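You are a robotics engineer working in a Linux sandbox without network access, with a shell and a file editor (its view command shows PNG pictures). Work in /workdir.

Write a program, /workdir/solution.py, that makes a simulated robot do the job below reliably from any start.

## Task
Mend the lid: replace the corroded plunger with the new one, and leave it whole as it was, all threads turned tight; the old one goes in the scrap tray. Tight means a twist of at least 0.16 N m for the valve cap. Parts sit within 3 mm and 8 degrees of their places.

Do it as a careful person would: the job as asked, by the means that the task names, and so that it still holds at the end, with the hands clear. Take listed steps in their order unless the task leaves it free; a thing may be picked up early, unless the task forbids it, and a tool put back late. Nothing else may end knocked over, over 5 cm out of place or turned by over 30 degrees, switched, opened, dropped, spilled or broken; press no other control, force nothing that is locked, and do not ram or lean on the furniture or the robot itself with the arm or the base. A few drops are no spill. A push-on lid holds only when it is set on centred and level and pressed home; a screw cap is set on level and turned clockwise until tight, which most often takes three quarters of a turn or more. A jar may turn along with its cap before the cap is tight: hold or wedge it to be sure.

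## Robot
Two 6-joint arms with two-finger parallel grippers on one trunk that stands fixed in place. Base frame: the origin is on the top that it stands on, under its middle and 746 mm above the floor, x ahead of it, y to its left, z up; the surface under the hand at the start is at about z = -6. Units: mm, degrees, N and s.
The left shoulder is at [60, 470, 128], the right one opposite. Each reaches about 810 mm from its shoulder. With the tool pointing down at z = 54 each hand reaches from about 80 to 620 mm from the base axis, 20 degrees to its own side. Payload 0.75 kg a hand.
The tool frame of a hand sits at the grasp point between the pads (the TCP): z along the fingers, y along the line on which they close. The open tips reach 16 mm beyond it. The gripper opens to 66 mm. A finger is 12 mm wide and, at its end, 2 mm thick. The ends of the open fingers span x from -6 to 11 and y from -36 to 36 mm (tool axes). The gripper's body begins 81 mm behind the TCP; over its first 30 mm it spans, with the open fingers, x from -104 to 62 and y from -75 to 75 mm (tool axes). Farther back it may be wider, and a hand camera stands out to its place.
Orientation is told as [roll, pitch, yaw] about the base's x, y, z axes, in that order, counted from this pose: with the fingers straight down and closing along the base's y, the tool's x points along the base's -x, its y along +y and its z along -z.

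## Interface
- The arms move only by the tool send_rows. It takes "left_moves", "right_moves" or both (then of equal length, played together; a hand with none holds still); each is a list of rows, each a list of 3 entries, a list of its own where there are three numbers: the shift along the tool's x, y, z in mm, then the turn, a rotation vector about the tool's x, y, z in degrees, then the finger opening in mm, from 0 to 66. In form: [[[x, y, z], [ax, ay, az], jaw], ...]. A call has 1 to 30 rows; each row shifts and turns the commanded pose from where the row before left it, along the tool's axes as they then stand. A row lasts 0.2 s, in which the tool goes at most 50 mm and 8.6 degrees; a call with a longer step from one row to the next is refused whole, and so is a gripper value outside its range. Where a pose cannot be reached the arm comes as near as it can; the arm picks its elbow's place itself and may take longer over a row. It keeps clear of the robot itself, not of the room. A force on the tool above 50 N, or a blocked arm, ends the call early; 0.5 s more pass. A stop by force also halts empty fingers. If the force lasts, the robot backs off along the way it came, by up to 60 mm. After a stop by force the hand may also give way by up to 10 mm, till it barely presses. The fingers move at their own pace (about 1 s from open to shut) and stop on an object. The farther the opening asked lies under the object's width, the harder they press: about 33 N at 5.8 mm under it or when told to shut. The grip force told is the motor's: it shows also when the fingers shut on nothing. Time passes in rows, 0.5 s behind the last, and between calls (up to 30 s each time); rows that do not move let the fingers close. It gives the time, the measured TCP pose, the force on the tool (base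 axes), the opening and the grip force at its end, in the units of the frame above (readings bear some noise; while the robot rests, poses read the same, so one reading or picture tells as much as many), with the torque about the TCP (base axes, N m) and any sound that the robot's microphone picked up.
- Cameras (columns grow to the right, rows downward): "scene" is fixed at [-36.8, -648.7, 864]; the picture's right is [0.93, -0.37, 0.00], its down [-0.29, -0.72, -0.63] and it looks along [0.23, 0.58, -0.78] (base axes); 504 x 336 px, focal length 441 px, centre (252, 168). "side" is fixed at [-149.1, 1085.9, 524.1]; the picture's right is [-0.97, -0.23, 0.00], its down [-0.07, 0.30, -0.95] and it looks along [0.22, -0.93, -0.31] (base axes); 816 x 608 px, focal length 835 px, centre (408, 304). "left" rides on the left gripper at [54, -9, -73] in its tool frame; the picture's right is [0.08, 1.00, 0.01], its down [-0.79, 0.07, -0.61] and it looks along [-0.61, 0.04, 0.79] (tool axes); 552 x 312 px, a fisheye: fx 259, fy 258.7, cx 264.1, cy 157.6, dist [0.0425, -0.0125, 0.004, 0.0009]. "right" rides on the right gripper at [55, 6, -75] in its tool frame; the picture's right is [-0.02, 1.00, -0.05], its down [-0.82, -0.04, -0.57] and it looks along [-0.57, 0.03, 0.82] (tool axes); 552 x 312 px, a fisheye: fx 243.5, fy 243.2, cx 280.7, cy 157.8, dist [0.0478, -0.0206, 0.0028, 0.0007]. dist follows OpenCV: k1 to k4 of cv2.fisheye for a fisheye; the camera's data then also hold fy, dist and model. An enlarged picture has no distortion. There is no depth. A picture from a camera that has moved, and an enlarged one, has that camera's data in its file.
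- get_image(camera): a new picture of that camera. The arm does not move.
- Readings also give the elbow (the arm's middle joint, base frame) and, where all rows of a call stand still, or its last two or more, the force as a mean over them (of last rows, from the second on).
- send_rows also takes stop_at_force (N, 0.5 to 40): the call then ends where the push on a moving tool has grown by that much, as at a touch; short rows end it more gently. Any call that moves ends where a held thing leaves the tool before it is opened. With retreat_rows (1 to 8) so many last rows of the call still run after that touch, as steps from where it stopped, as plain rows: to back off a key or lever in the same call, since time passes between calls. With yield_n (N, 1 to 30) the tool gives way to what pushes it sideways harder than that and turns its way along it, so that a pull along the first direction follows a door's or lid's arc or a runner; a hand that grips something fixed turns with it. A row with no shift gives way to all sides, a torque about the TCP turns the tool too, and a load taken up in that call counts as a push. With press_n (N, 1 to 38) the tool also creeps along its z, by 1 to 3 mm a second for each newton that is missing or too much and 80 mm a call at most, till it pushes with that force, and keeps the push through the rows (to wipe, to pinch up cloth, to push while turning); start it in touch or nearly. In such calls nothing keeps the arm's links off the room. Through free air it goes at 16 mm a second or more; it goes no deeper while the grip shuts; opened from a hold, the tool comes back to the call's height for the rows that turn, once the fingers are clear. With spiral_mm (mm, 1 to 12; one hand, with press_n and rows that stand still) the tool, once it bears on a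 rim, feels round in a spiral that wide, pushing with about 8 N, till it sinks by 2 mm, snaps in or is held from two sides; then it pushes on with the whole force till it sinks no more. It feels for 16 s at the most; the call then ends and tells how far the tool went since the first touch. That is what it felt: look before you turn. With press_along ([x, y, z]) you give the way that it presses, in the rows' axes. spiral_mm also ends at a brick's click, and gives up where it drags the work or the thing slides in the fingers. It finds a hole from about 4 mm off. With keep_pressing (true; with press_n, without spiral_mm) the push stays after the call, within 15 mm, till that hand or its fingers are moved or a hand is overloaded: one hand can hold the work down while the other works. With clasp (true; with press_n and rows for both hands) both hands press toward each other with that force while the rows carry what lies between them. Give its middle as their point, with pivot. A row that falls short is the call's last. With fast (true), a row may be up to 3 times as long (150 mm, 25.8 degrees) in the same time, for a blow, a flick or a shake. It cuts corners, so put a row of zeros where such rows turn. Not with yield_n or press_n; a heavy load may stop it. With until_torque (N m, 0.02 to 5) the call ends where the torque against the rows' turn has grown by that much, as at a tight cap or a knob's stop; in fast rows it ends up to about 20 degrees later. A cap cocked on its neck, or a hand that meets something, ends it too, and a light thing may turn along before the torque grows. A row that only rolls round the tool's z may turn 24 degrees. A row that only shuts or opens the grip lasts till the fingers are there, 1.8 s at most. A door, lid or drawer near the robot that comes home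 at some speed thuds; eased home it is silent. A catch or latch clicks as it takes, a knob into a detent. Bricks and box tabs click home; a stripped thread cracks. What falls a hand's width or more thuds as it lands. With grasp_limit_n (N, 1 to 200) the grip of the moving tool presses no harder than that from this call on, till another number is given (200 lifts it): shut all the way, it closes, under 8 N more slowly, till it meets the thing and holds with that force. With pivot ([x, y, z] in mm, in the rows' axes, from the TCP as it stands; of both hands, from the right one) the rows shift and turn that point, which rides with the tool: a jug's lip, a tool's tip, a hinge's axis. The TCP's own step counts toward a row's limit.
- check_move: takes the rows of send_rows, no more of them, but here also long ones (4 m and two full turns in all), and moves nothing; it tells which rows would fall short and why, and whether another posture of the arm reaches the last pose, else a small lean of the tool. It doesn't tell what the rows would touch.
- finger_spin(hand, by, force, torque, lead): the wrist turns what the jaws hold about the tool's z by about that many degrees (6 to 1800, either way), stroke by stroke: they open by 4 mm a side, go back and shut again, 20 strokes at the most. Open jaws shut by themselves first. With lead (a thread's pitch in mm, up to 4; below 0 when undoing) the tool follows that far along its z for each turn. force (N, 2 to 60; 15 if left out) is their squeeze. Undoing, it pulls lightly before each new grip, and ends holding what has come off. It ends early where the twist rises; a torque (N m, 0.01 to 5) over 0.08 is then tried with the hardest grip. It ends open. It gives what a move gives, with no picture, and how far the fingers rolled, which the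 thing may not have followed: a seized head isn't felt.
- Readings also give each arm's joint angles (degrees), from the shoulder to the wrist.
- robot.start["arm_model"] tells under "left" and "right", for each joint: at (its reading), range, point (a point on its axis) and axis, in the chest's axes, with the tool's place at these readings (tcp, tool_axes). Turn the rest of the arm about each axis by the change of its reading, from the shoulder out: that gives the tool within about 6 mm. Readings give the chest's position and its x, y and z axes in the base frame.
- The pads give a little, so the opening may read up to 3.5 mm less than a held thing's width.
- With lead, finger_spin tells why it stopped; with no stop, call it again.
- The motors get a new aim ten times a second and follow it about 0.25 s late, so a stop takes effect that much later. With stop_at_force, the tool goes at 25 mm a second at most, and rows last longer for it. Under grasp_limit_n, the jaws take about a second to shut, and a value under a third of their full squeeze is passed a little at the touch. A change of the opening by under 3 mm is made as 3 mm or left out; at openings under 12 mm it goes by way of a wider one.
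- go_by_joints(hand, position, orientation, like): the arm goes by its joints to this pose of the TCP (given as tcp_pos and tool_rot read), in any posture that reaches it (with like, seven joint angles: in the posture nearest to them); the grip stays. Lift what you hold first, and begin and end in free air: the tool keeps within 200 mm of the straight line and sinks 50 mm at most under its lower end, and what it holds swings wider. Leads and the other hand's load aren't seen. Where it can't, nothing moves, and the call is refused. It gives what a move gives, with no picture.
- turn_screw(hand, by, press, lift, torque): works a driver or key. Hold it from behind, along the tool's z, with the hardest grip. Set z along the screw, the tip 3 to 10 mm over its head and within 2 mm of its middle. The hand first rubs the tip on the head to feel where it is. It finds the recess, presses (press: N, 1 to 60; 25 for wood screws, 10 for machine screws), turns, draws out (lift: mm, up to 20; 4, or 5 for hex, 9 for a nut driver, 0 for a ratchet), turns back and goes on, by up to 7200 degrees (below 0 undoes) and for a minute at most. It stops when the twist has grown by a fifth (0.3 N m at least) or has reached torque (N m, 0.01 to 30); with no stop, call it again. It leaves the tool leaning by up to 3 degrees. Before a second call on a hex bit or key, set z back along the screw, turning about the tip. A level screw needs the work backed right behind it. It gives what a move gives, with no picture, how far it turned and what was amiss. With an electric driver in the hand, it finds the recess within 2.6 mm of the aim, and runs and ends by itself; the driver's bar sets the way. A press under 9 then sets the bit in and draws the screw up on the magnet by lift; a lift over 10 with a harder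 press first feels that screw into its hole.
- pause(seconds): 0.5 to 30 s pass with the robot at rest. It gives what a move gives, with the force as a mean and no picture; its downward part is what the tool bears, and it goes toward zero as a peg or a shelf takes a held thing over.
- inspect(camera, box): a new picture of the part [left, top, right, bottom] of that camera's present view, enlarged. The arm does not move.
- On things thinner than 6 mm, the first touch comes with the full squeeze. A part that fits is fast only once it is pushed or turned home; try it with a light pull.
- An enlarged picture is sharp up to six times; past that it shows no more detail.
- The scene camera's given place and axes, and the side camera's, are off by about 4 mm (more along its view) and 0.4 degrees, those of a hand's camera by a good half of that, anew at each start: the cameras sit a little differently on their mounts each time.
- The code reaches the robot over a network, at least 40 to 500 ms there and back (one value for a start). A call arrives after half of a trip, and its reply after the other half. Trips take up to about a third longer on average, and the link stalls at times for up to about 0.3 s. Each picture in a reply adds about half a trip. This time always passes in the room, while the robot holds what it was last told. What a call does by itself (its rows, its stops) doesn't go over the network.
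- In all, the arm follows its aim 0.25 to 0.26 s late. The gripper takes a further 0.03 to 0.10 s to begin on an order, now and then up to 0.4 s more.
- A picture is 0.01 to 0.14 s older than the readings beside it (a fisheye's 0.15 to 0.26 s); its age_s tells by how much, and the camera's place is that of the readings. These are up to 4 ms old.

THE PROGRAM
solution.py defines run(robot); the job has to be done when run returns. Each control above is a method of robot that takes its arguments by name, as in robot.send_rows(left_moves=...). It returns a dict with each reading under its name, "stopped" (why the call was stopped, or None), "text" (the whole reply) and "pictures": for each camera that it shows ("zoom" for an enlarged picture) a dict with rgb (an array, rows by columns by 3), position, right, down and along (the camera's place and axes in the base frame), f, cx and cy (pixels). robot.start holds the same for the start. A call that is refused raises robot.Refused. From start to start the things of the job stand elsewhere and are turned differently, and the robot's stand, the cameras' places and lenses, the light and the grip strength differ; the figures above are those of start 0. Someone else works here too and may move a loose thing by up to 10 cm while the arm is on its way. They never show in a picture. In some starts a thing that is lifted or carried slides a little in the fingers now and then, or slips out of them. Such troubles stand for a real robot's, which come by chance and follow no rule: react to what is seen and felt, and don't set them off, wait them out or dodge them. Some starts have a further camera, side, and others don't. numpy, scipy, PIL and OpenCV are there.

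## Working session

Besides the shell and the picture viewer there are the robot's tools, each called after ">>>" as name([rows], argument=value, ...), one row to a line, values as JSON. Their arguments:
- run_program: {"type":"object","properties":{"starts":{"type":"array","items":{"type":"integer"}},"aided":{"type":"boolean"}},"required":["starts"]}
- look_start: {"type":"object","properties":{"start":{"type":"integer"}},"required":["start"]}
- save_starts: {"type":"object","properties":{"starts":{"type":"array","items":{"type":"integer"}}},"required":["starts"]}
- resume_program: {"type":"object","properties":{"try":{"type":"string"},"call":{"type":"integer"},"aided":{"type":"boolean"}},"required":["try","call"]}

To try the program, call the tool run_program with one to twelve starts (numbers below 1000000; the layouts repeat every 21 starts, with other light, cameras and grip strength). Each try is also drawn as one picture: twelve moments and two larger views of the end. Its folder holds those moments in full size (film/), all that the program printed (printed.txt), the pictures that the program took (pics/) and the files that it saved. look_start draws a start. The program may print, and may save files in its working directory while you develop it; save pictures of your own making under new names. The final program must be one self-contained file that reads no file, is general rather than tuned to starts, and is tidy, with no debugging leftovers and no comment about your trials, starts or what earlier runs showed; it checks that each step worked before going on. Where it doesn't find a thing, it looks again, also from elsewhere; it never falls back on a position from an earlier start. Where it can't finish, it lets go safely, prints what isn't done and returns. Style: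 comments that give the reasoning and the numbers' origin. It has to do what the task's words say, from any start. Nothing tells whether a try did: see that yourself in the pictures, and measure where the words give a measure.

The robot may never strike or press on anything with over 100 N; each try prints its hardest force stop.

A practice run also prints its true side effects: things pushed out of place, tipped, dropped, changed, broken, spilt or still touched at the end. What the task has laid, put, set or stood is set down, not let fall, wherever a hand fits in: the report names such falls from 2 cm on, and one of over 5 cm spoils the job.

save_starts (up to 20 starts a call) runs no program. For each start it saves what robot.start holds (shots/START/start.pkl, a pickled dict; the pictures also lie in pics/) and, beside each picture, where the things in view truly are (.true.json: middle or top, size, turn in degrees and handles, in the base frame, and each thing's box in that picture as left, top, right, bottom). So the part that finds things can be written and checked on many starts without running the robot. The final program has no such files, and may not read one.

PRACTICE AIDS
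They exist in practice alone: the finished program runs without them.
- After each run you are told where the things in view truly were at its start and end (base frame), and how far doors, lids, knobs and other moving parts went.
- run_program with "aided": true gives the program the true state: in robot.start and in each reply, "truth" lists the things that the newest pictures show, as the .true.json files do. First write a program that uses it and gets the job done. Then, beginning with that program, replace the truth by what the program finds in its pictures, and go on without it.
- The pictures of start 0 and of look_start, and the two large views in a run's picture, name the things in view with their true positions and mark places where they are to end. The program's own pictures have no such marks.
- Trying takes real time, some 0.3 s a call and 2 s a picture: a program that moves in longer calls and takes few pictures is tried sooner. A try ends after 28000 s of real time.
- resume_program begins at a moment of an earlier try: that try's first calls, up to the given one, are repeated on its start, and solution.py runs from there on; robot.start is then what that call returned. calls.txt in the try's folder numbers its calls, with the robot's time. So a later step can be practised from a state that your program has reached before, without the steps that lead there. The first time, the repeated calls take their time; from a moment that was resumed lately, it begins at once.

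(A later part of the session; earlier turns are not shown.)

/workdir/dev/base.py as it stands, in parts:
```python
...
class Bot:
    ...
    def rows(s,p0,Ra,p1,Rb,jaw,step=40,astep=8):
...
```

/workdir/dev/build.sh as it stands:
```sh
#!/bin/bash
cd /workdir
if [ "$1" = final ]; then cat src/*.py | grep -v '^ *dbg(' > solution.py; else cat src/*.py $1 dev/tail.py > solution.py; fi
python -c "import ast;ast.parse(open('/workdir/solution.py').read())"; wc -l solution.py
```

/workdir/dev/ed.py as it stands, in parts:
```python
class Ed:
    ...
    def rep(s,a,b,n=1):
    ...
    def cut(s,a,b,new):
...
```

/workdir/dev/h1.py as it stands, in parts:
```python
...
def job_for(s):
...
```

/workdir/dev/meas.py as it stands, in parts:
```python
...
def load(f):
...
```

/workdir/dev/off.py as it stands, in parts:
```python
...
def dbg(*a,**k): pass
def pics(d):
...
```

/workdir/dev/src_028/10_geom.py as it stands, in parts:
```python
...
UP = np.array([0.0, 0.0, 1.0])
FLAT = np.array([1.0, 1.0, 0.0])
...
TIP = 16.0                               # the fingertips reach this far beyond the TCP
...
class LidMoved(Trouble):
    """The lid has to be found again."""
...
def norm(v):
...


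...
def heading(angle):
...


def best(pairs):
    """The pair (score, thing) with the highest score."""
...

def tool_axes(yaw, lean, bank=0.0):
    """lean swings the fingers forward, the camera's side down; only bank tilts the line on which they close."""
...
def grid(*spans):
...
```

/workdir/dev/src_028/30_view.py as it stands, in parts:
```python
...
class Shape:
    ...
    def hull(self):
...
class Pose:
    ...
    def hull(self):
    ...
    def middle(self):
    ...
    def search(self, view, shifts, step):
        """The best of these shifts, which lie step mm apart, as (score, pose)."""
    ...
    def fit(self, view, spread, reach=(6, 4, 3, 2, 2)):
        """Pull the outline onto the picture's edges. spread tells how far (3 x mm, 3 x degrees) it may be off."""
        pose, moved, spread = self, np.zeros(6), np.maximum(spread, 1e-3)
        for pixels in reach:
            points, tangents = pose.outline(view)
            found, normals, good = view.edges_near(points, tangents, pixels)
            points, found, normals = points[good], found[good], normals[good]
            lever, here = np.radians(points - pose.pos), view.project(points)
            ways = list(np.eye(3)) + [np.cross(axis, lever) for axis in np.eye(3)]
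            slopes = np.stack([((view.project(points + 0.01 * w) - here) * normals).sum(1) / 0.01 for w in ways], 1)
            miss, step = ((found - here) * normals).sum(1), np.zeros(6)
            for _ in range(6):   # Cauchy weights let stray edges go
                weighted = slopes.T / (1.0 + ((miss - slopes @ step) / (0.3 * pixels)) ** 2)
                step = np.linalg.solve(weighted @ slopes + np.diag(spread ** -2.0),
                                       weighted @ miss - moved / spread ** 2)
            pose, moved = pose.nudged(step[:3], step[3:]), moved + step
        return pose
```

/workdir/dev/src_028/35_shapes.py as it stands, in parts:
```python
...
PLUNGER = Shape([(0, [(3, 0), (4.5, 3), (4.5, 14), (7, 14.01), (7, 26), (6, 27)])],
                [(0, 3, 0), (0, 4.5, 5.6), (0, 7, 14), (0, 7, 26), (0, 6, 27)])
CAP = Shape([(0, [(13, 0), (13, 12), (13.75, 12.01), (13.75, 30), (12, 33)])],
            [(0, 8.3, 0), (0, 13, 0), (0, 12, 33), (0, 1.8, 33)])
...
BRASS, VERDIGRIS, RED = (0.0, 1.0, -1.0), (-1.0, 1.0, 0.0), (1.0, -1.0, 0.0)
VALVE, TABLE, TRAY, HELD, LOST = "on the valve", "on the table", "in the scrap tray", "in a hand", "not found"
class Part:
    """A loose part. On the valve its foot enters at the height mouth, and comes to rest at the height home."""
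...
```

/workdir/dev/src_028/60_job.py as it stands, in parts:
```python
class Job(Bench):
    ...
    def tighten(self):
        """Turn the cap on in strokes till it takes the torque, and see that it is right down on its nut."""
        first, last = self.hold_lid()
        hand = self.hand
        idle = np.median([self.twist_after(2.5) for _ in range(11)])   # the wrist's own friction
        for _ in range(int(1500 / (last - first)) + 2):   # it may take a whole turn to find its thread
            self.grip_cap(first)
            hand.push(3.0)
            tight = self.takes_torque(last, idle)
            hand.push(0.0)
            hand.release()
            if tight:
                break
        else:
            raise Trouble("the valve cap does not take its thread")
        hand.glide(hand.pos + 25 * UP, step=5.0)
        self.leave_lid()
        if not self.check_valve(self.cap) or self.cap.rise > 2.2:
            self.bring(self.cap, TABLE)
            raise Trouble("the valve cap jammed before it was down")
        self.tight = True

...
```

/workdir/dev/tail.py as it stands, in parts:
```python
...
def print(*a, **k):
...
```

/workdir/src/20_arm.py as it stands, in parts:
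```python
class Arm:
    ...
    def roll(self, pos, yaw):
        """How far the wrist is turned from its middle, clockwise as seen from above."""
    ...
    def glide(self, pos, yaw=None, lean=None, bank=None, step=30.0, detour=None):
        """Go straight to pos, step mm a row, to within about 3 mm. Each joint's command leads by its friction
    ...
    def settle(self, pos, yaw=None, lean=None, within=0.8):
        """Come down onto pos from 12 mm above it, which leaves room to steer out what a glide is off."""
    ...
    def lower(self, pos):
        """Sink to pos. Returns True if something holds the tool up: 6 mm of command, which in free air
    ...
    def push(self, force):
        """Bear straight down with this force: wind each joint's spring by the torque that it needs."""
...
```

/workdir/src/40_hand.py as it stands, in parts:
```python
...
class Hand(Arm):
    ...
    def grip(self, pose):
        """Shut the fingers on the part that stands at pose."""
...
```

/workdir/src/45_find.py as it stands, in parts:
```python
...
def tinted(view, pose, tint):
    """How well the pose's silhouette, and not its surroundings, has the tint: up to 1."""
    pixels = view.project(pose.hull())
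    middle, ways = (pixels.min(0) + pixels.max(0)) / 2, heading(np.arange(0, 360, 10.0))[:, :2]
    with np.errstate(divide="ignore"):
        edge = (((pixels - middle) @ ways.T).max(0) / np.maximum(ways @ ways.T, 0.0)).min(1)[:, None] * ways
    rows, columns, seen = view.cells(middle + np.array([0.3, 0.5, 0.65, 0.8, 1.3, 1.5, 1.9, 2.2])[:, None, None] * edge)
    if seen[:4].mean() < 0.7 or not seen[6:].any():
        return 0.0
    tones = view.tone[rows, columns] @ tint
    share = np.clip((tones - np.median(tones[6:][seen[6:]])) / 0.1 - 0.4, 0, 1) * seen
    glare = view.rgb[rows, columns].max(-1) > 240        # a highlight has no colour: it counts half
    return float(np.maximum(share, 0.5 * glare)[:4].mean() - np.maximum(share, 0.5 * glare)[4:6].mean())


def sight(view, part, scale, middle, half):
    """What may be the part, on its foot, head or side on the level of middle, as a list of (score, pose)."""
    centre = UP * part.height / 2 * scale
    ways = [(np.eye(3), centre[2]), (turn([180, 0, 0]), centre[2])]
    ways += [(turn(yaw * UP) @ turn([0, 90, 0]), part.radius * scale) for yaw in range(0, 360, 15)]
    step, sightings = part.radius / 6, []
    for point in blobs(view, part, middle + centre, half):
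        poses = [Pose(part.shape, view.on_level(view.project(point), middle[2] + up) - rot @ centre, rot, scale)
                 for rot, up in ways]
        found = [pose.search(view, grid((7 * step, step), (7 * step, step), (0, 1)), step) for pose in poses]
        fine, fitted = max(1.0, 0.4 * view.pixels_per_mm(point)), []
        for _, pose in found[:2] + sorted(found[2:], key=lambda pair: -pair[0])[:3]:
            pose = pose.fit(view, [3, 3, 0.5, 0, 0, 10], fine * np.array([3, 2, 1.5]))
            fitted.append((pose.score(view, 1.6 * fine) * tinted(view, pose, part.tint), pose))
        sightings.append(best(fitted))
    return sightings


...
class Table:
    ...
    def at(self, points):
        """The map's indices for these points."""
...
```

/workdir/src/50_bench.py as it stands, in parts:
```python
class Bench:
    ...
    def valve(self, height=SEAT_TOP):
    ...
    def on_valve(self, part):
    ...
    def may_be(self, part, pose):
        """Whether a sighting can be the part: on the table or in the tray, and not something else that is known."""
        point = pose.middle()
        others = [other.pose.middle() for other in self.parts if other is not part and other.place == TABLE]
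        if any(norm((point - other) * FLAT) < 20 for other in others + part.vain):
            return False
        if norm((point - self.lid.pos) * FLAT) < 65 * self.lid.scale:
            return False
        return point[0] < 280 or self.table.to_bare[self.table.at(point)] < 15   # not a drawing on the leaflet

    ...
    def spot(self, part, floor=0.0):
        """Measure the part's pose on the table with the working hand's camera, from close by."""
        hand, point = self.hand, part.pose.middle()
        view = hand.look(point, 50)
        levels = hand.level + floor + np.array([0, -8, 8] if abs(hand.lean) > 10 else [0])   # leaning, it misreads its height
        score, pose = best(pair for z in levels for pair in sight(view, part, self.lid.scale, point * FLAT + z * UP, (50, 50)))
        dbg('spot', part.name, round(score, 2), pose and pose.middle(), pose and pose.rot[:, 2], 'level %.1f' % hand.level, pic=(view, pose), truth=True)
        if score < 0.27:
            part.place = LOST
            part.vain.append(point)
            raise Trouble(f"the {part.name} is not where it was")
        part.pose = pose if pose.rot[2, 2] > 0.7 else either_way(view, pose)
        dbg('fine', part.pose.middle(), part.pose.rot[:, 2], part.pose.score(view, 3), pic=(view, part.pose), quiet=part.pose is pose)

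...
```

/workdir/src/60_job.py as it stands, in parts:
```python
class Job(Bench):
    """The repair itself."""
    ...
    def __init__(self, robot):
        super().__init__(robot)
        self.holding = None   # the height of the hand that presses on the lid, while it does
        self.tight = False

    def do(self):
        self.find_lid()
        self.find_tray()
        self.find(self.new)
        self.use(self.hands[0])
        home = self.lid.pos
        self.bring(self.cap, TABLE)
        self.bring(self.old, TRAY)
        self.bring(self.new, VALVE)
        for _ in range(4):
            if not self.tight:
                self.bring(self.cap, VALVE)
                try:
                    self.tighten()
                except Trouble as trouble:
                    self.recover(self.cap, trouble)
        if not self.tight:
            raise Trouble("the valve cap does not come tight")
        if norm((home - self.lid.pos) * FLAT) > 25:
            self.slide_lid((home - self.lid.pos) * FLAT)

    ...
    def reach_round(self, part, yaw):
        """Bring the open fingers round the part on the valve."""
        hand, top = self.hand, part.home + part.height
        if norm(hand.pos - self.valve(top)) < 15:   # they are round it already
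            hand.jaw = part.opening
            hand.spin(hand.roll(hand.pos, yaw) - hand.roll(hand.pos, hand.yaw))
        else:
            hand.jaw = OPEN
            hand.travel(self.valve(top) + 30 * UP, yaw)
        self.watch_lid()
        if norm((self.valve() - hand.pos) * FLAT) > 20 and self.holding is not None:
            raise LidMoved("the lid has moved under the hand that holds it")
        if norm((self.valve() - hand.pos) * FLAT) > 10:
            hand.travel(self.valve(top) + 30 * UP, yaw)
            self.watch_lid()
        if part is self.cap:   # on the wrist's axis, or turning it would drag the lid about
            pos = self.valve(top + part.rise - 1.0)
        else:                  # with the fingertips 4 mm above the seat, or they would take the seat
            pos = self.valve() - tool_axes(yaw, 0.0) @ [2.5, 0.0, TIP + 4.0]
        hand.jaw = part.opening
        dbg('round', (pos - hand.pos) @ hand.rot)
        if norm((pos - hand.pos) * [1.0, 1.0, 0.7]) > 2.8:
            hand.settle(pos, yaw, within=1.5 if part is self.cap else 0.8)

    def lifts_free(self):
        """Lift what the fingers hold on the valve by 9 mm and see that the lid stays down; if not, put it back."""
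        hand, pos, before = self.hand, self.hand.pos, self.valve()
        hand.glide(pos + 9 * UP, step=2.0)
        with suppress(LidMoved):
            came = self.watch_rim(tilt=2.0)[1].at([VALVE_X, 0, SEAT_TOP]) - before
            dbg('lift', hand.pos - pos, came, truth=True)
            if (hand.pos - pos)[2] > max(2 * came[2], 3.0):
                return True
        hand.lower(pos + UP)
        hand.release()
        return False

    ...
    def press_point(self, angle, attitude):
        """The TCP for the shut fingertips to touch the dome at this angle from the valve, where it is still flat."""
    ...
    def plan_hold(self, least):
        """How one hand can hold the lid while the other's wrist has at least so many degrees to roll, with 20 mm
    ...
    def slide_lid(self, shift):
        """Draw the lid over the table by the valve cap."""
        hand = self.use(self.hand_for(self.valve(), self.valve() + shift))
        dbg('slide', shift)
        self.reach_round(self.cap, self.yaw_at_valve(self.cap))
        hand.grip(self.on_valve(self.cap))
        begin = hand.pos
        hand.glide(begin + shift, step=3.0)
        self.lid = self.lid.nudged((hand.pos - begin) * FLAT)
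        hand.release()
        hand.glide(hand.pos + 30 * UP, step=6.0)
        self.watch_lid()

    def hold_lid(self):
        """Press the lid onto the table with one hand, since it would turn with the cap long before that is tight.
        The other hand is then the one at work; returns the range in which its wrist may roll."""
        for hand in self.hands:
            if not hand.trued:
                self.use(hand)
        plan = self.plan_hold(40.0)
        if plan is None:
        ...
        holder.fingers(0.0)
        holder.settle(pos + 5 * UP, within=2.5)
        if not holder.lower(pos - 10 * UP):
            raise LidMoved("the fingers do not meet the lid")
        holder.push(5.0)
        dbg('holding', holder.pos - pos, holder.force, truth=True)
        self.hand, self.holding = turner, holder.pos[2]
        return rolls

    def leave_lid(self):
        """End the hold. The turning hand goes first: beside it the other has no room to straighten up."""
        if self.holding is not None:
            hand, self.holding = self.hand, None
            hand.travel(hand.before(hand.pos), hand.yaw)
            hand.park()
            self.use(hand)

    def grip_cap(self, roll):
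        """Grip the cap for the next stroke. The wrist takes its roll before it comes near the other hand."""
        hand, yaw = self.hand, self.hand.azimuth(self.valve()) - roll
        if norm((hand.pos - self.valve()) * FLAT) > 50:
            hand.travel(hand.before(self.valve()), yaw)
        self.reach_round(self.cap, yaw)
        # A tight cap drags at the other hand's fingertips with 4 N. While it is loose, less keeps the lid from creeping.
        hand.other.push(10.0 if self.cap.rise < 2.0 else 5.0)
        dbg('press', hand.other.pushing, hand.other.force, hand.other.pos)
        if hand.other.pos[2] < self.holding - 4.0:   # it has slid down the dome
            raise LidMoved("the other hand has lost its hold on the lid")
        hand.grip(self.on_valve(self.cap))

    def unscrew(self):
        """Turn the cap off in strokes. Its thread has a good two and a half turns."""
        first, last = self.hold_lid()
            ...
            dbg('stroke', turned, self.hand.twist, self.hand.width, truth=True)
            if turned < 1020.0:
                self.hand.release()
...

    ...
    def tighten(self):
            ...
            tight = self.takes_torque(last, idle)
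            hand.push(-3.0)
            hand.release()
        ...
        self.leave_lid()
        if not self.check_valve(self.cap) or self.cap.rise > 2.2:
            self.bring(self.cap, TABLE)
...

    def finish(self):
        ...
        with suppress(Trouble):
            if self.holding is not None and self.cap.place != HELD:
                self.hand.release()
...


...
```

```bash
cd /workdir && cat > dev/k9.py <<'E'
import pickle,sys,numpy as np
L=pickle.load(open(f'runs/{sys.argv[1]}/calls.pkl','rb')); lo,hi=map(int,sys.argv[2].split('-')); T={}
for i,(n,k,o) in enumerate(L,1):
    for t in o.get('truth') or []: T[t['name']]=t
    if lo<=i<=hi and n=='send_rows':
        h='left' if 'left_moves' in k else 'right'; m=k[h+'_moves']; C=T['valve cap']; Ld=T['aluminium cooker lid']
        print(i,h[0],np.sum([r[0] for r in m],0).round(1).tolist(),round(sum(r[1][2] for r in m)),'|',o['right_tcp_pos'],'F',np.round(o['right_contact_force']).astype(int).tolist(),o['right_gripper_width'],'| L',o['left_tcp_pos'],np.round(o['left_contact_force']).astype(int).tolist(),'| C',np.int_(C['centre']).tolist(),'lid',int(Ld['yaw']),Ld['tilt'])
E
python dev/k9.py 030_start17 413-437; python dev/k9.py 030_start18 564-585 | awk 'NR<6||NR%3==0||NR>17'
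```

```text
413 r [0.9, -0.2, 2.3] 0 | [234.6, -12.9, 59.9] F [4, 10, -1] 55.4 | L [216.2, 90.9, 17.4] [0, 0, 9] | C [235, -18, 36] lid -39 0
414 r [-0.2, 5.4, 2.6] 0 | [233.4, -12.9, 58.0] F [4, 9, -1] 55.4 | L [216.2, 90.9, 17.4] [0, 0, 9] | C [235, -18, 36] lid -39 0
415 r [0.9, -4.8, 3.0] 0 | [233.6, -12.9, 56.7] F [3, 9, -1] 55.4 | L [216.2, 90.9, 17.4] [0, 0, 8] | C [235, -18, 36] lid -39 0
416 r [0.3, -0.1, 1.4] 0 | [233.6, -13.3, 54.8] F [2, 9, 0] 55.4 | L [216.2, 90.9, 17.4] [-1, 0, 9] | C [235, -18, 36] lid -39 0
417 l [0.0, -0.0, 0.0] 0 | [233.6, -13.4, 54.8] F [1, 6, 0] 55.4 | L [216.2, 90.9, 17.4] [1, 1, 9] | C [235, -18, 36] lid -39 0
418 r [0.0, 0.0, 0.0] 0 | [233.7, -13.4, 54.8] F [1, 6, 0] 25.7 | L [216.2, 90.9, 17.4] [0, 0, 9] | C [235, -18, 36] lid -39 0
419 r [2.5, 0.8, 6.5] 0 | [233.6, -13.4, 54.8] F [1, 6, 5] 25.7 | L [216.2, 90.9, 17.4] [0, 0, 8] | C [235, -18, 36] lid -39 0
420 r [0.0, 0.0, 0.0] 12 | [233.3, -13.4, 54.7] F [0, 4, 3] 25.7 | L [216.2, 90.9, 17.4] [1, 0, 8] | C [235, -18, 36] lid -39 0
421 r [0.0, 0.0, 0.0] 12 | [233.1, -13.6, 54.5] F [0, 3, 2] 25.7 | L [216.2, 90.9, 17.4] [0, 0, 8] | C [235, -18, 36] lid -39 0
422 r [0.0, 0.0, 0.0] 12 | [232.7, -13.4, 54.5] F [1, 6, 3] 25.7 | L [216.2, 90.9, 17.4] [0, 0, 8] | C [235, -18, 36] lid -39 0
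423 r [0.0, 0.0, 0.0] 12 | [232.2, -12.9, 54.6] F [-1, 0, 4] 25.7 | L [216.2, 90.9, 17.4] [0, 1, 8] | C [235, -18, 36] lid -39 0
424 r [0.0, 0.0, 0.0] 12 | [232.0, -12.8, 54.6] F [0, 1, 2] 25.7 | L [216.2, 90.9, 17.3] [0, 0, 9] | C [235, -18, 35] lid -39 0
425 r [0.0, 0.0, 0.0] 12 | [231.8, -12.7, 54.6] F [-1, 3, 1] 25.7 | L [216.2, 90.9, 17.1] [1, 0, 8] | C [235, -19, 35] lid -39 0
426 r [0.0, 0.0, 0.0] 12 | [231.7, -12.9, 54.6] F [-1, 0, 0] 25.7 | L [216.3, 91.1, 17.2] [0, -1, 8] | C [235, -19, 35] lid -40 0
427 r [0.0, 0.0, 0.0] 12 | [231.8, -13.4, 54.5] F [0, 2, 2] 25.7 | L [215.9, 91.9, 15.4] [0, 1, 5] | C [235, -20, 35] lid -40 0
428 r [0.0, 0.0, 0.0] 12 | [232.2, -13.7, 54.6] F [-1, 3, 3] 25.7 | L [215.5, 92.5, 14.4] [0, 0, 5] | C [235, -21, 35] lid -40 0
429 r [0.0, 0.0, 0.0] 12 | [232.4, -13.6, 54.5] F [0, 2, 5] 25.7 | L [215.4, 92.8, 13.8] [0, 1, 4] | C [235, -21, 35] lid -40 0
430 r [0.0, 0.0, 0.0] 12 | [232.7, -13.8, 54.5] F [0, 1, 2] 25.7 | L [215.3, 92.9, 13.1] [0, 1, 4] | C [235, -22, 35] lid -40 0
431 r [0.0, 0.0, 0.0] 12 | [233.3, -14.5, 54.6] F [0, 1, 1] 25.7 | L [214.9, 93.5, 12.0] [0, 0, 1] | C [236, -23, 35] lid -41 0
432 r [0.0, 0.0, 0.0] 12 | [233.8, -14.6, 54.5] F [-2, -3, 2] 25.7 | L [214.8, 93.5, 12.0] [0, -1, 2] | C [236, -23, 35] lid -41 0
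433 r [0.0, 0.0, 0.0] 5 | [233.9, -14.7, 54.2] F [-1, 0, 1] 25.7 | L [214.8, 93.5, 12.0] [1, 0, 2] | C [236, -24, 35] lid -41 0
434 r [4.1, 3.0, -13.1] 0 | [234.2, -14.9, 54.2] F [0, 0, -6] 25.7 | L [214.7, 93.7, 11.6] [-1, 0, 3] | C [236, -24, 35] lid -42 0
435 r [0.0, 0.0, 0.0] 0 | [235.6, -13.6, 56.7] F [3, 10, -2] 43.6 | L [214.7, 93.7, 11.6] [0, -1, 3] | C [236, -24, 35] lid -42 0
436 r [0.0, 0.0, 0.0] -160 | [234.7, -14.2, 56.7] F [1, 6, -3] 55.8 | L [214.7, 93.7, 11.6] [0, 0, 2] | C [236, -24, 35] lid -42 0
564 r [1.8, 0.3, 0.8] 0 | [122.0, 64.1, 56.9] F [3, 17, -1] 55.2 | L [112.8, 152.0, 22.4] [0, -2, 8] | C [134, 57, 34] lid -106 0
565 r [0.4, -0.1, 1.0] 0 | [122.0, 63.2, 56.5] F [3, 15, 0] 55.2 | L [112.8, 152.0, 22.4] [1, -3, 7] | C [134, 57, 34] lid -106 0
566 l [-0.0, -0.0, -0.0] 0 | [122.0, 63.2, 56.5] F [2, 16, 0] 55.2 | L [112.8, 152.0, 22.4] [1, -2, 7] | C [134, 57, 34] lid -106 0
567 r [0.0, 0.0, 0.0] 0 | [121.5, 63.4, 56.0] F [2, 16, 0] 25.7 | L [112.8, 152.0, 22.4] [0, -2, 7] | C [134, 57, 34] lid -106 0
568 r [2.6, -0.5, 7.8] 0 | [121.4, 63.4, 55.9] F [0, 4, 2] 25.7 | L [112.8, 152.0, 22.4] [0, -3, 7] | C [134, 57, 34] lid -106 0
569 r [0.0, 0.0, 0.0] 12 | [121.0, 63.3, 55.9] F [1, 3, 0] 25.7 | L [112.8, 151.9, 22.4] [1, -3, 6] | C [134, 57, 34] lid -106 0
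572 r [0.0, 0.0, 0.0] 12 | [120.3, 63.7, 56.0] F [2, 13, 3] 25.6 | L [112.8, 151.9, 22.4] [1, -3, 6] | C [134, 57, 34] lid -106 0
575 r [0.0, 0.0, 0.0] 12 | [119.6, 63.9, 55.7] F [3, 14, 2] 25.5 | L [112.5, 152.1, 22.4] [1, -3, 5] | C [134, 56, 34] lid -106 0
578 r [0.0, 0.0, 0.0] 12 | [119.5, 63.7, 55.3] F [2, 18, 3] 25.5 | L [112.4, 152.4, 22.0] [0, -3, 5] | C [133, 55, 34] lid -107 0
581 r [0.0, 0.0, 0.0] 7 | [119.6, 62.6, 55.2] F [2, 15, 3] 25.5 | L [112.6, 154.4, 19.9] [1, -1, 4] | C [132, 54, 33] lid -108 0
582 r [5.0, 1.7, -15.5] 0 | [119.8, 62.1, 55.4] F [3, 14, -2] 25.5 | L [112.5, 155.5, 18.7] [1, -1, 2] | C [132, 53, 34] lid -108 0
583 r [0.0, 0.0, 0.0] 0 | [120.3, 63.2, 61.3] F [3, 8, -2] 43.5 | L [112.5, 155.5, 18.7] [1, -2, 4] | C [132, 53, 33] lid -108 0
584 r [0.0, 0.0, 0.0] -150 | [120.2, 62.5, 62.5] F [1, 3, -3] 55.5 | L [112.5, 155.5, 18.6] [0, -2, 3] | C [132, 53, 33] lid -108 0
```

```bash
cd /workdir && cat > dev/h5.py <<'E'
__name__='x'
exec(open('/workdir/dev/h1.py').read())
for s in range(19):
    j,T=job_for(s); out=[]
    for r,z in((52,15.5),(44,17.3),(38,18.6)):
        Job.press_point=lambda self,angle,attitude: self.lid.at(r * heading(angle) + z * UP) - TIP * tool_axes(*attitude)[:, 2]
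        p=j.plan_hold(40); out.append(p and '%s %4d a%d r%4d %s'%(p[0].hand[0],p[1][1]-p[1][0],p[3],round(p[2].roll(j.lid.pos,p[4][0])),p[4][1:]))
    print(s,out)
E
python dev/h5.py
```

```text
0 ['r  120 a135 r-100 (-28.0, -28.0)', 'r  110 a120 r-100 (-28.0, -28.0)', 'r   40 a120 r-100 (-28.0, -28.0)']
1 ['r  120 a225 r-100 (-28.0, -28.0)', 'r   40 a240 r -60 (0.0, -45.0)', None]
2 ['r  170 a225 r 110 (-28.0, 28.0)', 'r  100 a225 r 110 (-28.0, 28.0)', 'r   50 a240 r 110 (-28.0, 28.0)']
3 ['r  110 a135 r-110 (-28.0, -28.0)', 'r   60 a135 r-110 (-28.0, -28.0)', 'r   50 a135 r-110 (-28.0, -28.0)']
4 ['r  130 a225 r-100 (-28.0, -28.0)', 'r   40 a225 r -60 (0.0, -45.0)', None]
5 ['r  150 a135 r  60 (0.0, 45.0)', 'r  130 a135 r -60 (0.0, -45.0)', 'r   50 a120 r -60 (0.0, -45.0)']
6 ['r  180 a225 r 100 (-28.0, 28.0)', 'r  180 a225 r 100 (-28.0, 28.0)', 'r  120 a240 r 100 (-28.0, 28.0)']
7 ['r  160 a240 r 110 (-28.0, 28.0)', 'r  110 a225 r -60 (0.0, -45.0)', 'r   40 a225 r  60 (0.0, 45.0)']
8 ['r  190 a225 r 110 (-28.0, 28.0)', 'r  130 a135 r -70 (-28.0, -28.0)', 'r  100 a120 r -90 (-28.0, -28.0)']
9 [None, None, None]
10 ['r  130 a225 r-100 (-28.0, -28.0)', 'r  100 a225 r-110 (-28.0, -28.0)', None]
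11 ['r  140 a225 r-100 (-28.0, -28.0)', 'r  110 a225 r-100 (-28.0, -28.0)', 'r   40 a225 r -50 (0.0, -45.0)']
12 ['r  140 a135 r-110 (-28.0, -28.0)', 'r  120 a135 r-100 (-28.0, -28.0)', 'r   70 a120 r-100 (-28.0, -28.0)']
13 ['r  190 a225 r  60 (0.0, 45.0)', 'r  180 a225 r 100 (-28.0, 28.0)', None]
14 ['r  170 a240 r -90 (-28.0, -28.0)', 'r  140 a240 r -90 (-28.0, -28.0)', 'r   70 a225 r -60 (0.0, -45.0)']
15 ['r  140 a225 r -60 (0.0, -45.0)', 'r   70 a240 r -60 (0.0, -45.0)', None]
16 ['r  130 a225 r-110 (-28.0, -28.0)', 'r   50 a225 r -60 (0.0, -45.0)', 'r   40 a240 r -60 (0.0, -45.0)']
17 ['r  100 a135 r  50 (0.0, 45.0)', 'r   90 a135 r  60 (0.0, 45.0)', None]
18 ['r  160 a240 r 110 (-28.0, 28.0)', 'r   90 a240 r 110 (-28.0, 28.0)', None]
```

```bash
cd /workdir && python - <<'E'
exec(open('/workdir/dev/ed.py').read())
with Ed('45_find.py') as e:
    e.rep('''    tones = view.tone[rows, columns] @ tint
    share =''','''    green = np.median(view.tone[rows[:4], columns[:4]] @ VERDIGRIS) > 0.22   # brass has up to 0.11, verdigris from 0.33
    if green != (tint == VERDIGRIS).all():
        return 0.0
    tones = view.tone[rows, columns] @ tint
    share =''')
    e.rep('''            pose = pose.fit(view, [3, 3, 0.5, 0, 0, 10], fine * np.array([3, 2, 1.5]))
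''','''            pose = pose.search(view, grid((1.5 * step, step / 4), (1.5 * step, step / 4), (0, 1)), step / 4)[1]
            pose = pose.fit(view, [3, 3, 0.5, 0, 0, 10], fine * np.array([3, 2, 1.5]))
''')
with Ed('50_bench.py') as e:
    e.rep('''other is not part and other.place == TABLE]
        if any(norm((point - other) * FLAT) < 20 for other in others + part.vain):
            return False
''','''other is not part and other.place in (TABLE, TRAY)]
        if sum(norm((point - other) * FLAT) < 20 for other in 2 * others + part.vain) >= 2:   # one look may have erred
            return False
''')
with Ed('60_job.py') as e:
    e.rep("hand.push(-3.0)","hand.push(0.0)")
    e.rep("        hand.lower(pos + UP)\n","        hand.glide(pos, step=2.0)\n")
    e.rep("Its thread has a good two and a half turns.","Its thread holds for up to three and a half turns.")
    e.rep("1900.0","2000.0"); e.rep("turned < 1020.0","turned < 1260.0")
    e.rep("or self.cap.rise > 2.2:","or self.cap.rise > 3.6:   # off its thread it stands 5 high; the camera errs by up to 3")
    e.rep('''        if norm(hand.pos - self.valve(top)) < 15:   # they are round it already
''','''        again = norm(hand.pos - self.valve(top)) < 15   # they are round it already
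        if again:
''')
    e.rep('''            pos = self.valve(top + part.rise - 1.0)
''','''            pos = self.valve(top + part.rise - 1.0)
            if again:          # half a turn carries it across that axis, which so lies half way to where it is now
                pos -= np.clip((pos - hand.pos) / 2, -2.3, 2.3) * FLAT
''')
    e.rep("        self.holding = None   # the height of the hand that presses on the lid, while it does\n","        self.hold = None     # while one hand presses on the lid: its angle on the lid and its attitude\n        self.offset = None   # from where the turning hand sees that place to where the holding hand reads it\n")
    e.rep("> 20 and self.holding is not None:","> 20 and self.hold:")
    e.rep("if self.holding is not None and self.cap.place","if self.hold and self.cap.place")
    e.rep('''        if self.holding is not None:
            hand, self.holding = self.hand, None''','''        if self.hold:
            hand, self.hold = self.hand, None''')
    e.cut('''        holder.settle(pos + 5 * UP, within=2.5)''','''    def leave_lid''','''        holder.settle(pos + 5 * UP, within=2.5)
        self.press_down(holder)
        dbg('holding', holder.pos - pos, holder.force, truth=True)
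        self.hand, self.hold, self.offset = turner, (angle, attitude), None
        return rolls

    def press_down(self, holder):
        if not holder.lower(holder.pos - 15 * UP):
            raise LidMoved("the fingers do not meet the lid")
        holder.push(5.0)

    def keep_hold(self):
        """The lid creeps under the strokes: go after it before the holding fingers slide down its dome."""
        holder, pos = self.hand.other, self.press_point(*self.hold)
        if self.offset is None:
            self.offset = holder.pos - pos
        if norm(pos + self.offset - holder.pos) > 6.0:
            dbg('follow', pos + self.offset - holder.pos)
            holder.glide(holder.pos * FLAT + (pos + self.offset + 6.0) * UP, step=3.0)
            holder.glide(pos + self.offset + 8 * UP, step=3.0)
            holder.glide(pos + self.offset + 3 * UP, step=3.0)
            self.press_down(holder)
        # A tight cap drags at the fingertips with 4 N. While it is loose, a lighter press makes the lid creep less.
        holder.push(10.0 if self.cap.rise < 2.0 else 5.0)
        dbg('press', holder.pushing, holder.force, pos + self.offset - holder.pos)

''')
    e.cut('''        # A tight cap drags at the other hand's''','''        hand.grip(self.on_valve(self.cap))

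    def unscrew''','''        self.keep_hold()
''')
    e.rep("        for _ in range(4):\n            if not self.tight:","        for _ in range(6):\n            if not self.tight:")
E
grep -n "self.holding" src/*.py; cat > dev/k10.py <<'E'
exec(open('/workdir/dev/off.py').read())
parts={'valve cap':Part('c',CAP,BRASS,0,0,0),'new plunger':Part('n',PLUNGER,BRASS,0,0,0),'corroded plunger':Part('o',PLUNGER,VERDIGRIS,0,0,0)}
R={}
for d in sorted(glob.glob('runs/029_*')+glob.glob('runs/030*')):
    txt=open(d+'/dbg.txt').read().split('\n')
    for n,tag,v,P,T in pics(d):
        if tag in('spot','find') and P[0]:
            p=P[0]; k=min((k for k in parts if k in T),key=lambda k:norm((T[k]['centre']-p.middle())*FLAT))
            if norm((T[k]['centre']-p.middle())*FLAT)>22: continue
            lev=p.hull()[:,2].min()
            sc={kk:best(sight(v,pp,p.scale,p.middle()*FLAT+lev*UP,(50,50)))[0] for kk,pp in parts.items()}
            R.setdefault((k,tag),[]).append(list(sc.values()))
            if sc[k]<.5: print(d,n,tag,k,sc)
for k,a in R.items(): print(k,len(a),np.percentile(a,[0,10,50,100],axis=0).T.round(2).tolist())
E
python dev/k10.py
```

```text
runs/029_start1 278 spot new plunger {'valve cap': 0.04547173764901512, 'new plunger': 0.437510104713436, 'corroded plunger': 0.0}
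runs/029_start1 284 spot new plunger {'valve cap': 0.09736340206372315, 'new plunger': 0.43512676550136614, 'corroded plunger': 0.0}
runs/029_start1 287 spot new plunger {'valve cap': 0.08334196916560452, 'new plunger': 0.4618213299027051, 'corroded plunger': 0.0}
('new plunger', 'find') 15 [[0.0, 0.02, 0.07, 0.25], [0.67, 0.69, 0.76, 0.84], [0.0, 0.0, 0.0, 0.05]]
('valve cap', 'spot') 45 [[0.73, 0.84, 0.93, 0.97], [0.08, 0.12, 0.15, 0.24], [0.0, 0.0, 0.0, 0.0]]
('corroded plunger', 'spot') 15 [[0.0, 0.01, 0.05, 0.2], [0.02, 0.1, 0.19, 0.28], [0.68, 0.71, 0.78, 0.86]]
('new plunger', 'spot') 40 [[0.04, 0.05, 0.06, 0.35], [0.44, 0.59, 0.88, 0.97], [0.0, 0.0, 0.0, 0.05]]
('valve cap', 'find') 2 [[0.62, 0.64, 0.72, 0.81], [0.13, 0.14, 0.17, 0.2], [0.0, 0.0, 0.0, 0.0]]
('corroded plunger', 'find') 1 [[0.21, 0.21, 0.21, 0.21], [0.35, 0.35, 0.35, 0.35], [0.69, 0.69, 0.69, 0.69]]
```

```bash
cd /workdir && sed -i 's/if score < 0.27:/if score < 0.33:/' src/50_bench.py && dev/build.sh && cat > dev/sum.py <<'E'
# sum.py run : outcome from the logged truth
import sys,pickle,glob,numpy as np,re
for d in sorted(glob.glob(f'/workdir/runs/{sys.argv[1]}*')):
    t=open(d+'/dbg.txt').read()
    print(d.split('/')[-1],'follow',t.count(' follow '),'lifts',t.count(' lift '),'strokes',t.count(' stroke '),'turns',t.count(' turn '),'!!',t.count('!!'),'settle',t.count(' settle '),'downs',t.count(' down '),[re.sub(r'.*felt (\S+) \[.*?((?:[^,]*,){0,4}[^,]*)\].*',r'\1|\2',l.split('  T:')[0]) for l in t.split('\n') if ' felt ' in l])
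E
python dev/sum.py 030
```

```text
1712 solution.py
030_start0 follow 0 lifts 2 strokes 9 turns 6 !! 0 settle 0 downs 2 ['0.11| 0.1, 0.15, 0.23, 0.32, 0.29']
030_start13 follow 0 lifts 2 strokes 6 turns 5 !! 0 settle 2 downs 2 ['0.12|-0.02, 0.02, 0.07, 0.55, 0.6']
030_start16 follow 0 lifts 5 strokes 18 turns 18 !! 0 settle 2 downs 4 ['0.12| 0.18, 0.28, 0.26, 0.29, 0.33', '0.11|0.36, 0.43']
030_start17 follow 0 lifts 3 strokes 8 turns 11 !! 0 settle 1 downs 2 ['0.08|0.16, 0.28, 0.38, 0.48']
030_start18 follow 0 lifts 3 strokes 8 turns 9 !! 0 settle 2 downs 2 ['0.11|0.12, 0.46, 0.74']
030_start4 follow 0 lifts 6 strokes 26 turns 18 !! 0 settle 3 downs 4 ['0.08|0.2, 0.33, 0.29', '0.08|0.4, 0.32']
```

>>> run_program(starts=[17,0,25,27,28,31,32,39], aided=true)

```text
start 17: the program ran to its end; ended at 981 s after 571 calls; force stops 0; side effects: none; picture: runs/031_start17/film.png
truly, at the start (base frame, mm): aluminium cooker lid middle [209.0, 17.0, 10.0], turned -38.0 degrees; vent weight middle [181.0, 38.0, 25.0], turned -38.0 degrees; new plunger middle [30.0, 105.0, 4.0], turned -35.0 degrees; valve cap middle [236.0, -5.0, 31.0], turned -38.0 degrees; scrap top [169.0, -190.0, -5.0], turned -73.0 degrees; lid leaflet middle [435.0, 173.0, 124.0], turned -74.0 degrees; scrap tray middle [169.0, -190.0, 3.0], turned -73.0 degrees; lidless cooker pot middle [525.0, -375.0, 73.0], turned -1.0 degrees
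truly, at the end (base frame, mm): aluminium cooker lid middle [207.0, 3.0, 10.0], turned -38.0 degrees; vent weight middle [178.0, 24.0, 25.0], turned -38.0 degrees; new plunger middle [234.0, -19.0, 29.0], turned -18.0 degrees; valve cap middle [234.0, -19.0, 31.0], turned 74.0 degrees; corroded plunger middle [183.0, -199.0, 8.0], turned -48.0 degrees; scrap top [169.0, -190.0, -5.0], turned -73.0 degrees; scrap tray middle [169.0, -190.0, 3.0], turned -73.0 degrees; lidless cooker pot middle [525.0, -375.0, 73.0], turned -1.0 degrees; lid leaflet middle [435.0, 173.0, 124.0], turned -74.0 degrees
Done: the new plunger is in, the valve cap is tight, and the corroded plunger is in the scrap tray.

start 0: the program ran to its end; ended at 990 s after 596 calls; force stops 0; side effects: none; picture: runs/031_start0/film.png
truly, at the start (base frame, mm): aluminium cooker lid middle [164.0, -56.0, 12.0], turned -86.0 degrees; vent weight middle [162.0, -23.0, 27.0], turned -86.0 degrees; new plunger middle [41.0, 125.0, 6.0], turned -52.0 degrees; valve cap middle [167.0, -90.0, 33.0], turned -86.0 degrees; scrap top [50.0, -191.0, -2.0], turned -105.0 degrees; lid leaflet middle [440.0, 33.0, 118.0], turned -95.0 degrees; lidless cooker pot middle [359.0, -479.0, 77.0], turned -134.0 degrees; scrap tray middle [50.0, -191.0, 5.0], turned -105.0 degrees
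truly, at the end (base frame, mm): aluminium cooker lid middle [162.0, -61.0, 12.0], turned -87.0 degrees; vent weight middle [160.0, -27.0, 27.0], turned -87.0 degrees; new plunger middle [163.0, -94.0, 31.0], turned 113.0 degrees; valve cap middle [164.0, -95.0, 33.0], turned 148.0 degrees; corroded plunger middle [52.0, -186.0, 10.0], turned -79.0 degrees; scrap top [50.0, -191.0, -2.0], turned -105.0 degrees; lidless cooker pot middle [359.0, -479.0, 77.0], turned -134.0 degrees; scrap tray middle [50.0, -191.0, 5.0], turned -105.0 degrees
Done: the new plunger is in, the valve cap is tight, and the corroded plunger is in the scrap tray.

start 25: the program ran to its end; ended at 933 s after 786 calls; force stops 0; side effects: none; picture: runs/031_start25/film.png
truly, at the start (base frame, mm): aluminium cooker lid middle [165.0, -47.0, 16.0], turned -127.0 degrees; vent weight middle [186.0, -20.0, 31.0], turned -127.0 degrees; new plunger middle [145.0, 274.0, 10.0], turned 168.0 degrees; valve cap middle [144.0, -75.0, 37.0], turned -65.0 degrees; scrap top [97.0, -249.0, 1.0], turned -96.0 degrees; lid leaflet middle [440.0, -63.0, 124.0], turned -108.0 degrees; lidless cooker pot middle [405.0, -527.0, 73.0], turned -74.0 degrees; scrap tray middle [97.0, -249.0, 8.0], turned -96.0 degrees
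truly, at the end (base frame, mm): aluminium cooker lid middle [162.0, -53.0, 16.0], turned -123.0 degrees; vent weight middle [181.0, -25.0, 31.0], turned -123.0 degrees; new plunger middle [144.0, -82.0, 35.0], turned -41.0 degrees; valve cap middle [143.0, -82.0, 37.0], turned 161.0 degrees; corroded plunger middle [108.0, -238.0, 14.0], turned -121.0 degrees; scrap top [97.0, -249.0, 1.0], turned -96.0 degrees; lidless cooker pot middle [405.0, -527.0, 73.0], turned -74.0 degrees; scrap tray middle [97.0, -249.0, 8.0], turned -96.0 degrees; lid leaflet middle [446.0, -66.0, 124.0], turned -107.0 degrees
Trying again: the new plunger is not where it was
Trying again: the new plunger is not where it was
Trying again: the new plunger is not where it was
Done: the new plunger is in, the valve cap is tight, and the corroded plunger is in the scrap tray.

start 27: the program ran to its end; ended at 899 s after 726 calls; force stops 0; side effects: none; picture: runs/031_start27/film.png
truly, at the start (base frame, mm): aluminium cooker lid middle [172.0, 63.0, 20.0], turned -80.0 degrees; vent weight middle [166.0, 100.0, 36.0], turned -80.0 degrees; new plunger middle [34.0, 163.0, 13.0], turned 103.0 degrees; valve cap middle [179.0, 27.0, 43.0], turned -172.0 degrees; corroded plunger middle [179.0, 27.0, 40.0], turned -80.0 degrees; scrap top [156.0, -190.0, 4.0], turned -90.0 degrees; lid leaflet middle [420.0, 64.0, 133.0], turned -88.0 degrees; lidless cooker pot middle [489.0, -282.0, 78.0], turned -27.0 degrees; scrap tray middle [156.0, -190.0, 11.0], turned -90.0 degrees
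truly, at the end (base frame, mm): aluminium cooker lid middle [172.0, 56.0, 20.0], turned -84.0 degrees; vent weight middle [169.0, 92.0, 36.0], turned -83.0 degrees; new plunger middle [176.0, 19.0, 40.0], turned -172.0 degrees; valve cap middle [176.0, 19.0, 42.0], turned -153.0 degrees; corroded plunger middle [159.0, -203.0, 17.0], turned -81.0 degrees; scrap top [156.0, -189.0, 4.0], turned -90.0 degrees; lidless cooker pot middle [489.0, -282.0, 78.0], turned -27.0 degrees; scrap tray middle [156.0, -189.0, 11.0], turned -90.0 degrees; lid leaflet middle [420.0, 64.0, 133.0], turned -88.0 degrees
Trying again: the new plunger is not where it was
Done: the new plunger is in, the valve cap is tight, and the corroded plunger is in the scrap tray.

start 28: the program ran to its end; ended at 817 s after 659 calls; force stops 0; side effects: none; picture: runs/031_start28/film.png
truly, at the start (base frame, mm): aluminium cooker lid middle [164.0, 31.0, 21.0], turned -114.0 degrees; vent weight middle [179.0, 65.0, 37.0], turned -114.0 degrees; new plunger middle [228.0, 222.0, 14.0], turned -162.0 degrees; valve cap middle [148.0, -4.0, 44.0], turned -114.0 degrees; scrap top [205.0, -185.0, 4.0], turned -83.0 degrees; lid leaflet middle [416.0, 195.0, 132.0], turned -74.0 degrees; scrap tray middle [205.0, -185.0, 10.0], turned -83.0 degrees; lidless cooker pot middle [475.0, -374.0, 74.0], turned -51.0 degrees
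truly, at the end (base frame, mm): aluminium cooker lid middle [158.0, 40.0, 21.0], turned -115.0 degrees; vent weight middle [174.0, 73.0, 37.0], turned -114.0 degrees; new plunger middle [142.0, 6.0, 41.0], turned 22.0 degrees; valve cap middle [142.0, 5.0, 44.0], turned -23.0 degrees; corroded plunger middle [209.0, -186.0, 18.0], turned -109.0 degrees; scrap top [205.0, -185.0, 4.0], turned -83.0 degrees; lidless cooker pot middle [475.0, -374.0, 74.0], turned -51.0 degrees; scrap tray middle [205.0, -185.0, 10.0], turned -83.0 degrees; lid leaflet middle [416.0, 195.0, 132.0], turned -74.0 degrees
Trying again: the new plunger does not go right into its seat
Trying again: the lid is not where it was
Done: the new plunger is in, the valve cap is tight, and the corroded plunger is in the scrap tray.

start 31: the program ran to its end; ended at 669 s after 526 calls; force stops 0; side effects: none; picture: runs/031_start31/film.png
truly, at the start (base frame, mm): aluminium cooker lid middle [199.0, -66.0, 19.0], turned -132.0 degrees; vent weight middle [222.0, -40.0, 33.0], turned -132.0 degrees; new plunger middle [256.0, 58.0, 12.0], turned 128.0 degrees; valve cap middle [176.0, -92.0, 40.0], turned 148.0 degrees; scrap top [133.0, -298.0, 4.0], turned -93.0 degrees; lid leaflet middle [454.0, -88.0, 122.0], turned -96.0 degrees; lidless cooker pot middle [519.0, -485.0, 83.0], turned -86.0 degrees; scrap tray middle [133.0, -298.0, 11.0], turned -93.0 degrees
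truly, at the end (base frame, mm): aluminium cooker lid middle [197.0, -67.0, 19.0], turned -135.0 degrees; vent weight middle [222.0, -42.0, 33.0], turned -135.0 degrees; new plunger middle [173.0, -91.0, 37.0], turned 128.0 degrees; valve cap middle [173.0, -91.0, 39.0], turned -8.0 degrees; corroded plunger middle [147.0, -289.0, 17.0], turned -130.0 degrees; scrap top [133.0, -298.0, 4.0], turned -93.0 degrees; scrap tray middle [133.0, -298.0, 11.0], turned -93.0 degrees; lidless cooker pot middle [519.0, -485.0, 83.0], turned -86.0 degrees; lid leaflet middle [454.0, -88.0, 122.0], turned -96.0 degrees
Done: the new plunger is in, the valve cap is tight, and the corroded plunger is in the scrap tray.

start 32: the program ran to its end; ended at 829 s after 600 calls; force stops 0; side effects: none; picture: runs/031_start32/film.png
truly, at the start (base frame, mm): aluminium cooker lid middle [213.0, 19.0, 13.0], turned -136.0 degrees; vent weight middle [239.0, 45.0, 29.0], turned -136.0 degrees; new plunger middle [115.0, 149.0, 6.0], turned 97.0 degrees; valve cap middle [187.0, -6.0, 35.0], turned -8.0 degrees; scrap top [148.0, -198.0, -3.0], turned -96.0 degrees; scrap tray middle [148.0, -198.0, 4.0], turned -96.0 degrees; lid leaflet middle [502.0, 103.0, 127.0], turned -83.0 degrees; lidless cooker pot middle [486.0, -434.0, 70.0], turned -91.0 degrees
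truly, at the end (base frame, mm): aluminium cooker lid middle [215.0, 4.0, 13.0], turned -133.0 degrees; vent weight middle [239.0, 31.0, 29.0], turned -133.0 degrees; new plunger middle [191.0, -22.0, 33.0], turned 151.0 degrees; valve cap middle [190.0, -22.0, 35.0], turned 121.0 degrees; corroded plunger middle [152.0, -195.0, 11.0], turned -132.0 degrees; scrap top [148.0, -198.0, -3.0], turned -96.0 degrees; lidless cooker pot middle [486.0, -434.0, 70.0], turned -91.0 degrees; scrap tray middle [148.0, -198.0, 4.0], turned -96.0 degrees; lid leaflet middle [502.0, 103.0, 127.0], turned -83.0 degrees
Trying again: the valve cap is not where it was
Done: the new plunger is in, the valve cap is tight, and the corroded plunger is in the scrap tray.

start 39: the program ran to its end; ended at 1113 s after 677 calls; force stops 0; side effects: none; picture: runs/031_start39/film.png
truly, at the start (base frame, mm): aluminium cooker lid middle [145.0, 98.0, 12.0], turned -104.0 degrees; vent weight middle [153.0, 132.0, 27.0], turned -104.0 degrees; new plunger middle [18.0, 136.0, 5.0], turned 161.0 degrees; valve cap middle [136.0, 65.0, 33.0], turned 27.0 degrees; scrap top [91.0, -180.0, -4.0], turned -94.0 degrees; lid leaflet middle [366.0, 78.0, 121.0], turned -94.0 degrees; scrap tray middle [91.0, -180.0, 3.0], turned -94.0 degrees; lidless cooker pot middle [427.0, -386.0, 73.0], turned -106.0 degrees
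truly, at the end (base frame, mm): aluminium cooker lid middle [159.0, 77.0, 12.0], turned -96.0 degrees; vent weight middle [162.0, 112.0, 27.0], turned -96.0 degrees; new plunger middle [155.0, 43.0, 31.0], turned 72.0 degrees; valve cap middle [155.0, 43.0, 33.0], turned -118.0 degrees; corroded plunger middle [92.0, -197.0, 9.0], turned -86.0 degrees; scrap top [91.0, -180.0, -4.0], turned -94.0 degrees; lidless cooker pot middle [427.0, -386.0, 73.0], turned -106.0 degrees; scrap tray middle [91.0, -180.0, 3.0], turned -94.0 degrees; lid leaflet middle [366.0, 78.0, 121.0], turned -94.0 degrees
Done: the new plunger is in, the valve cap is tight, and the corroded plunger is in the scrap tray.
```

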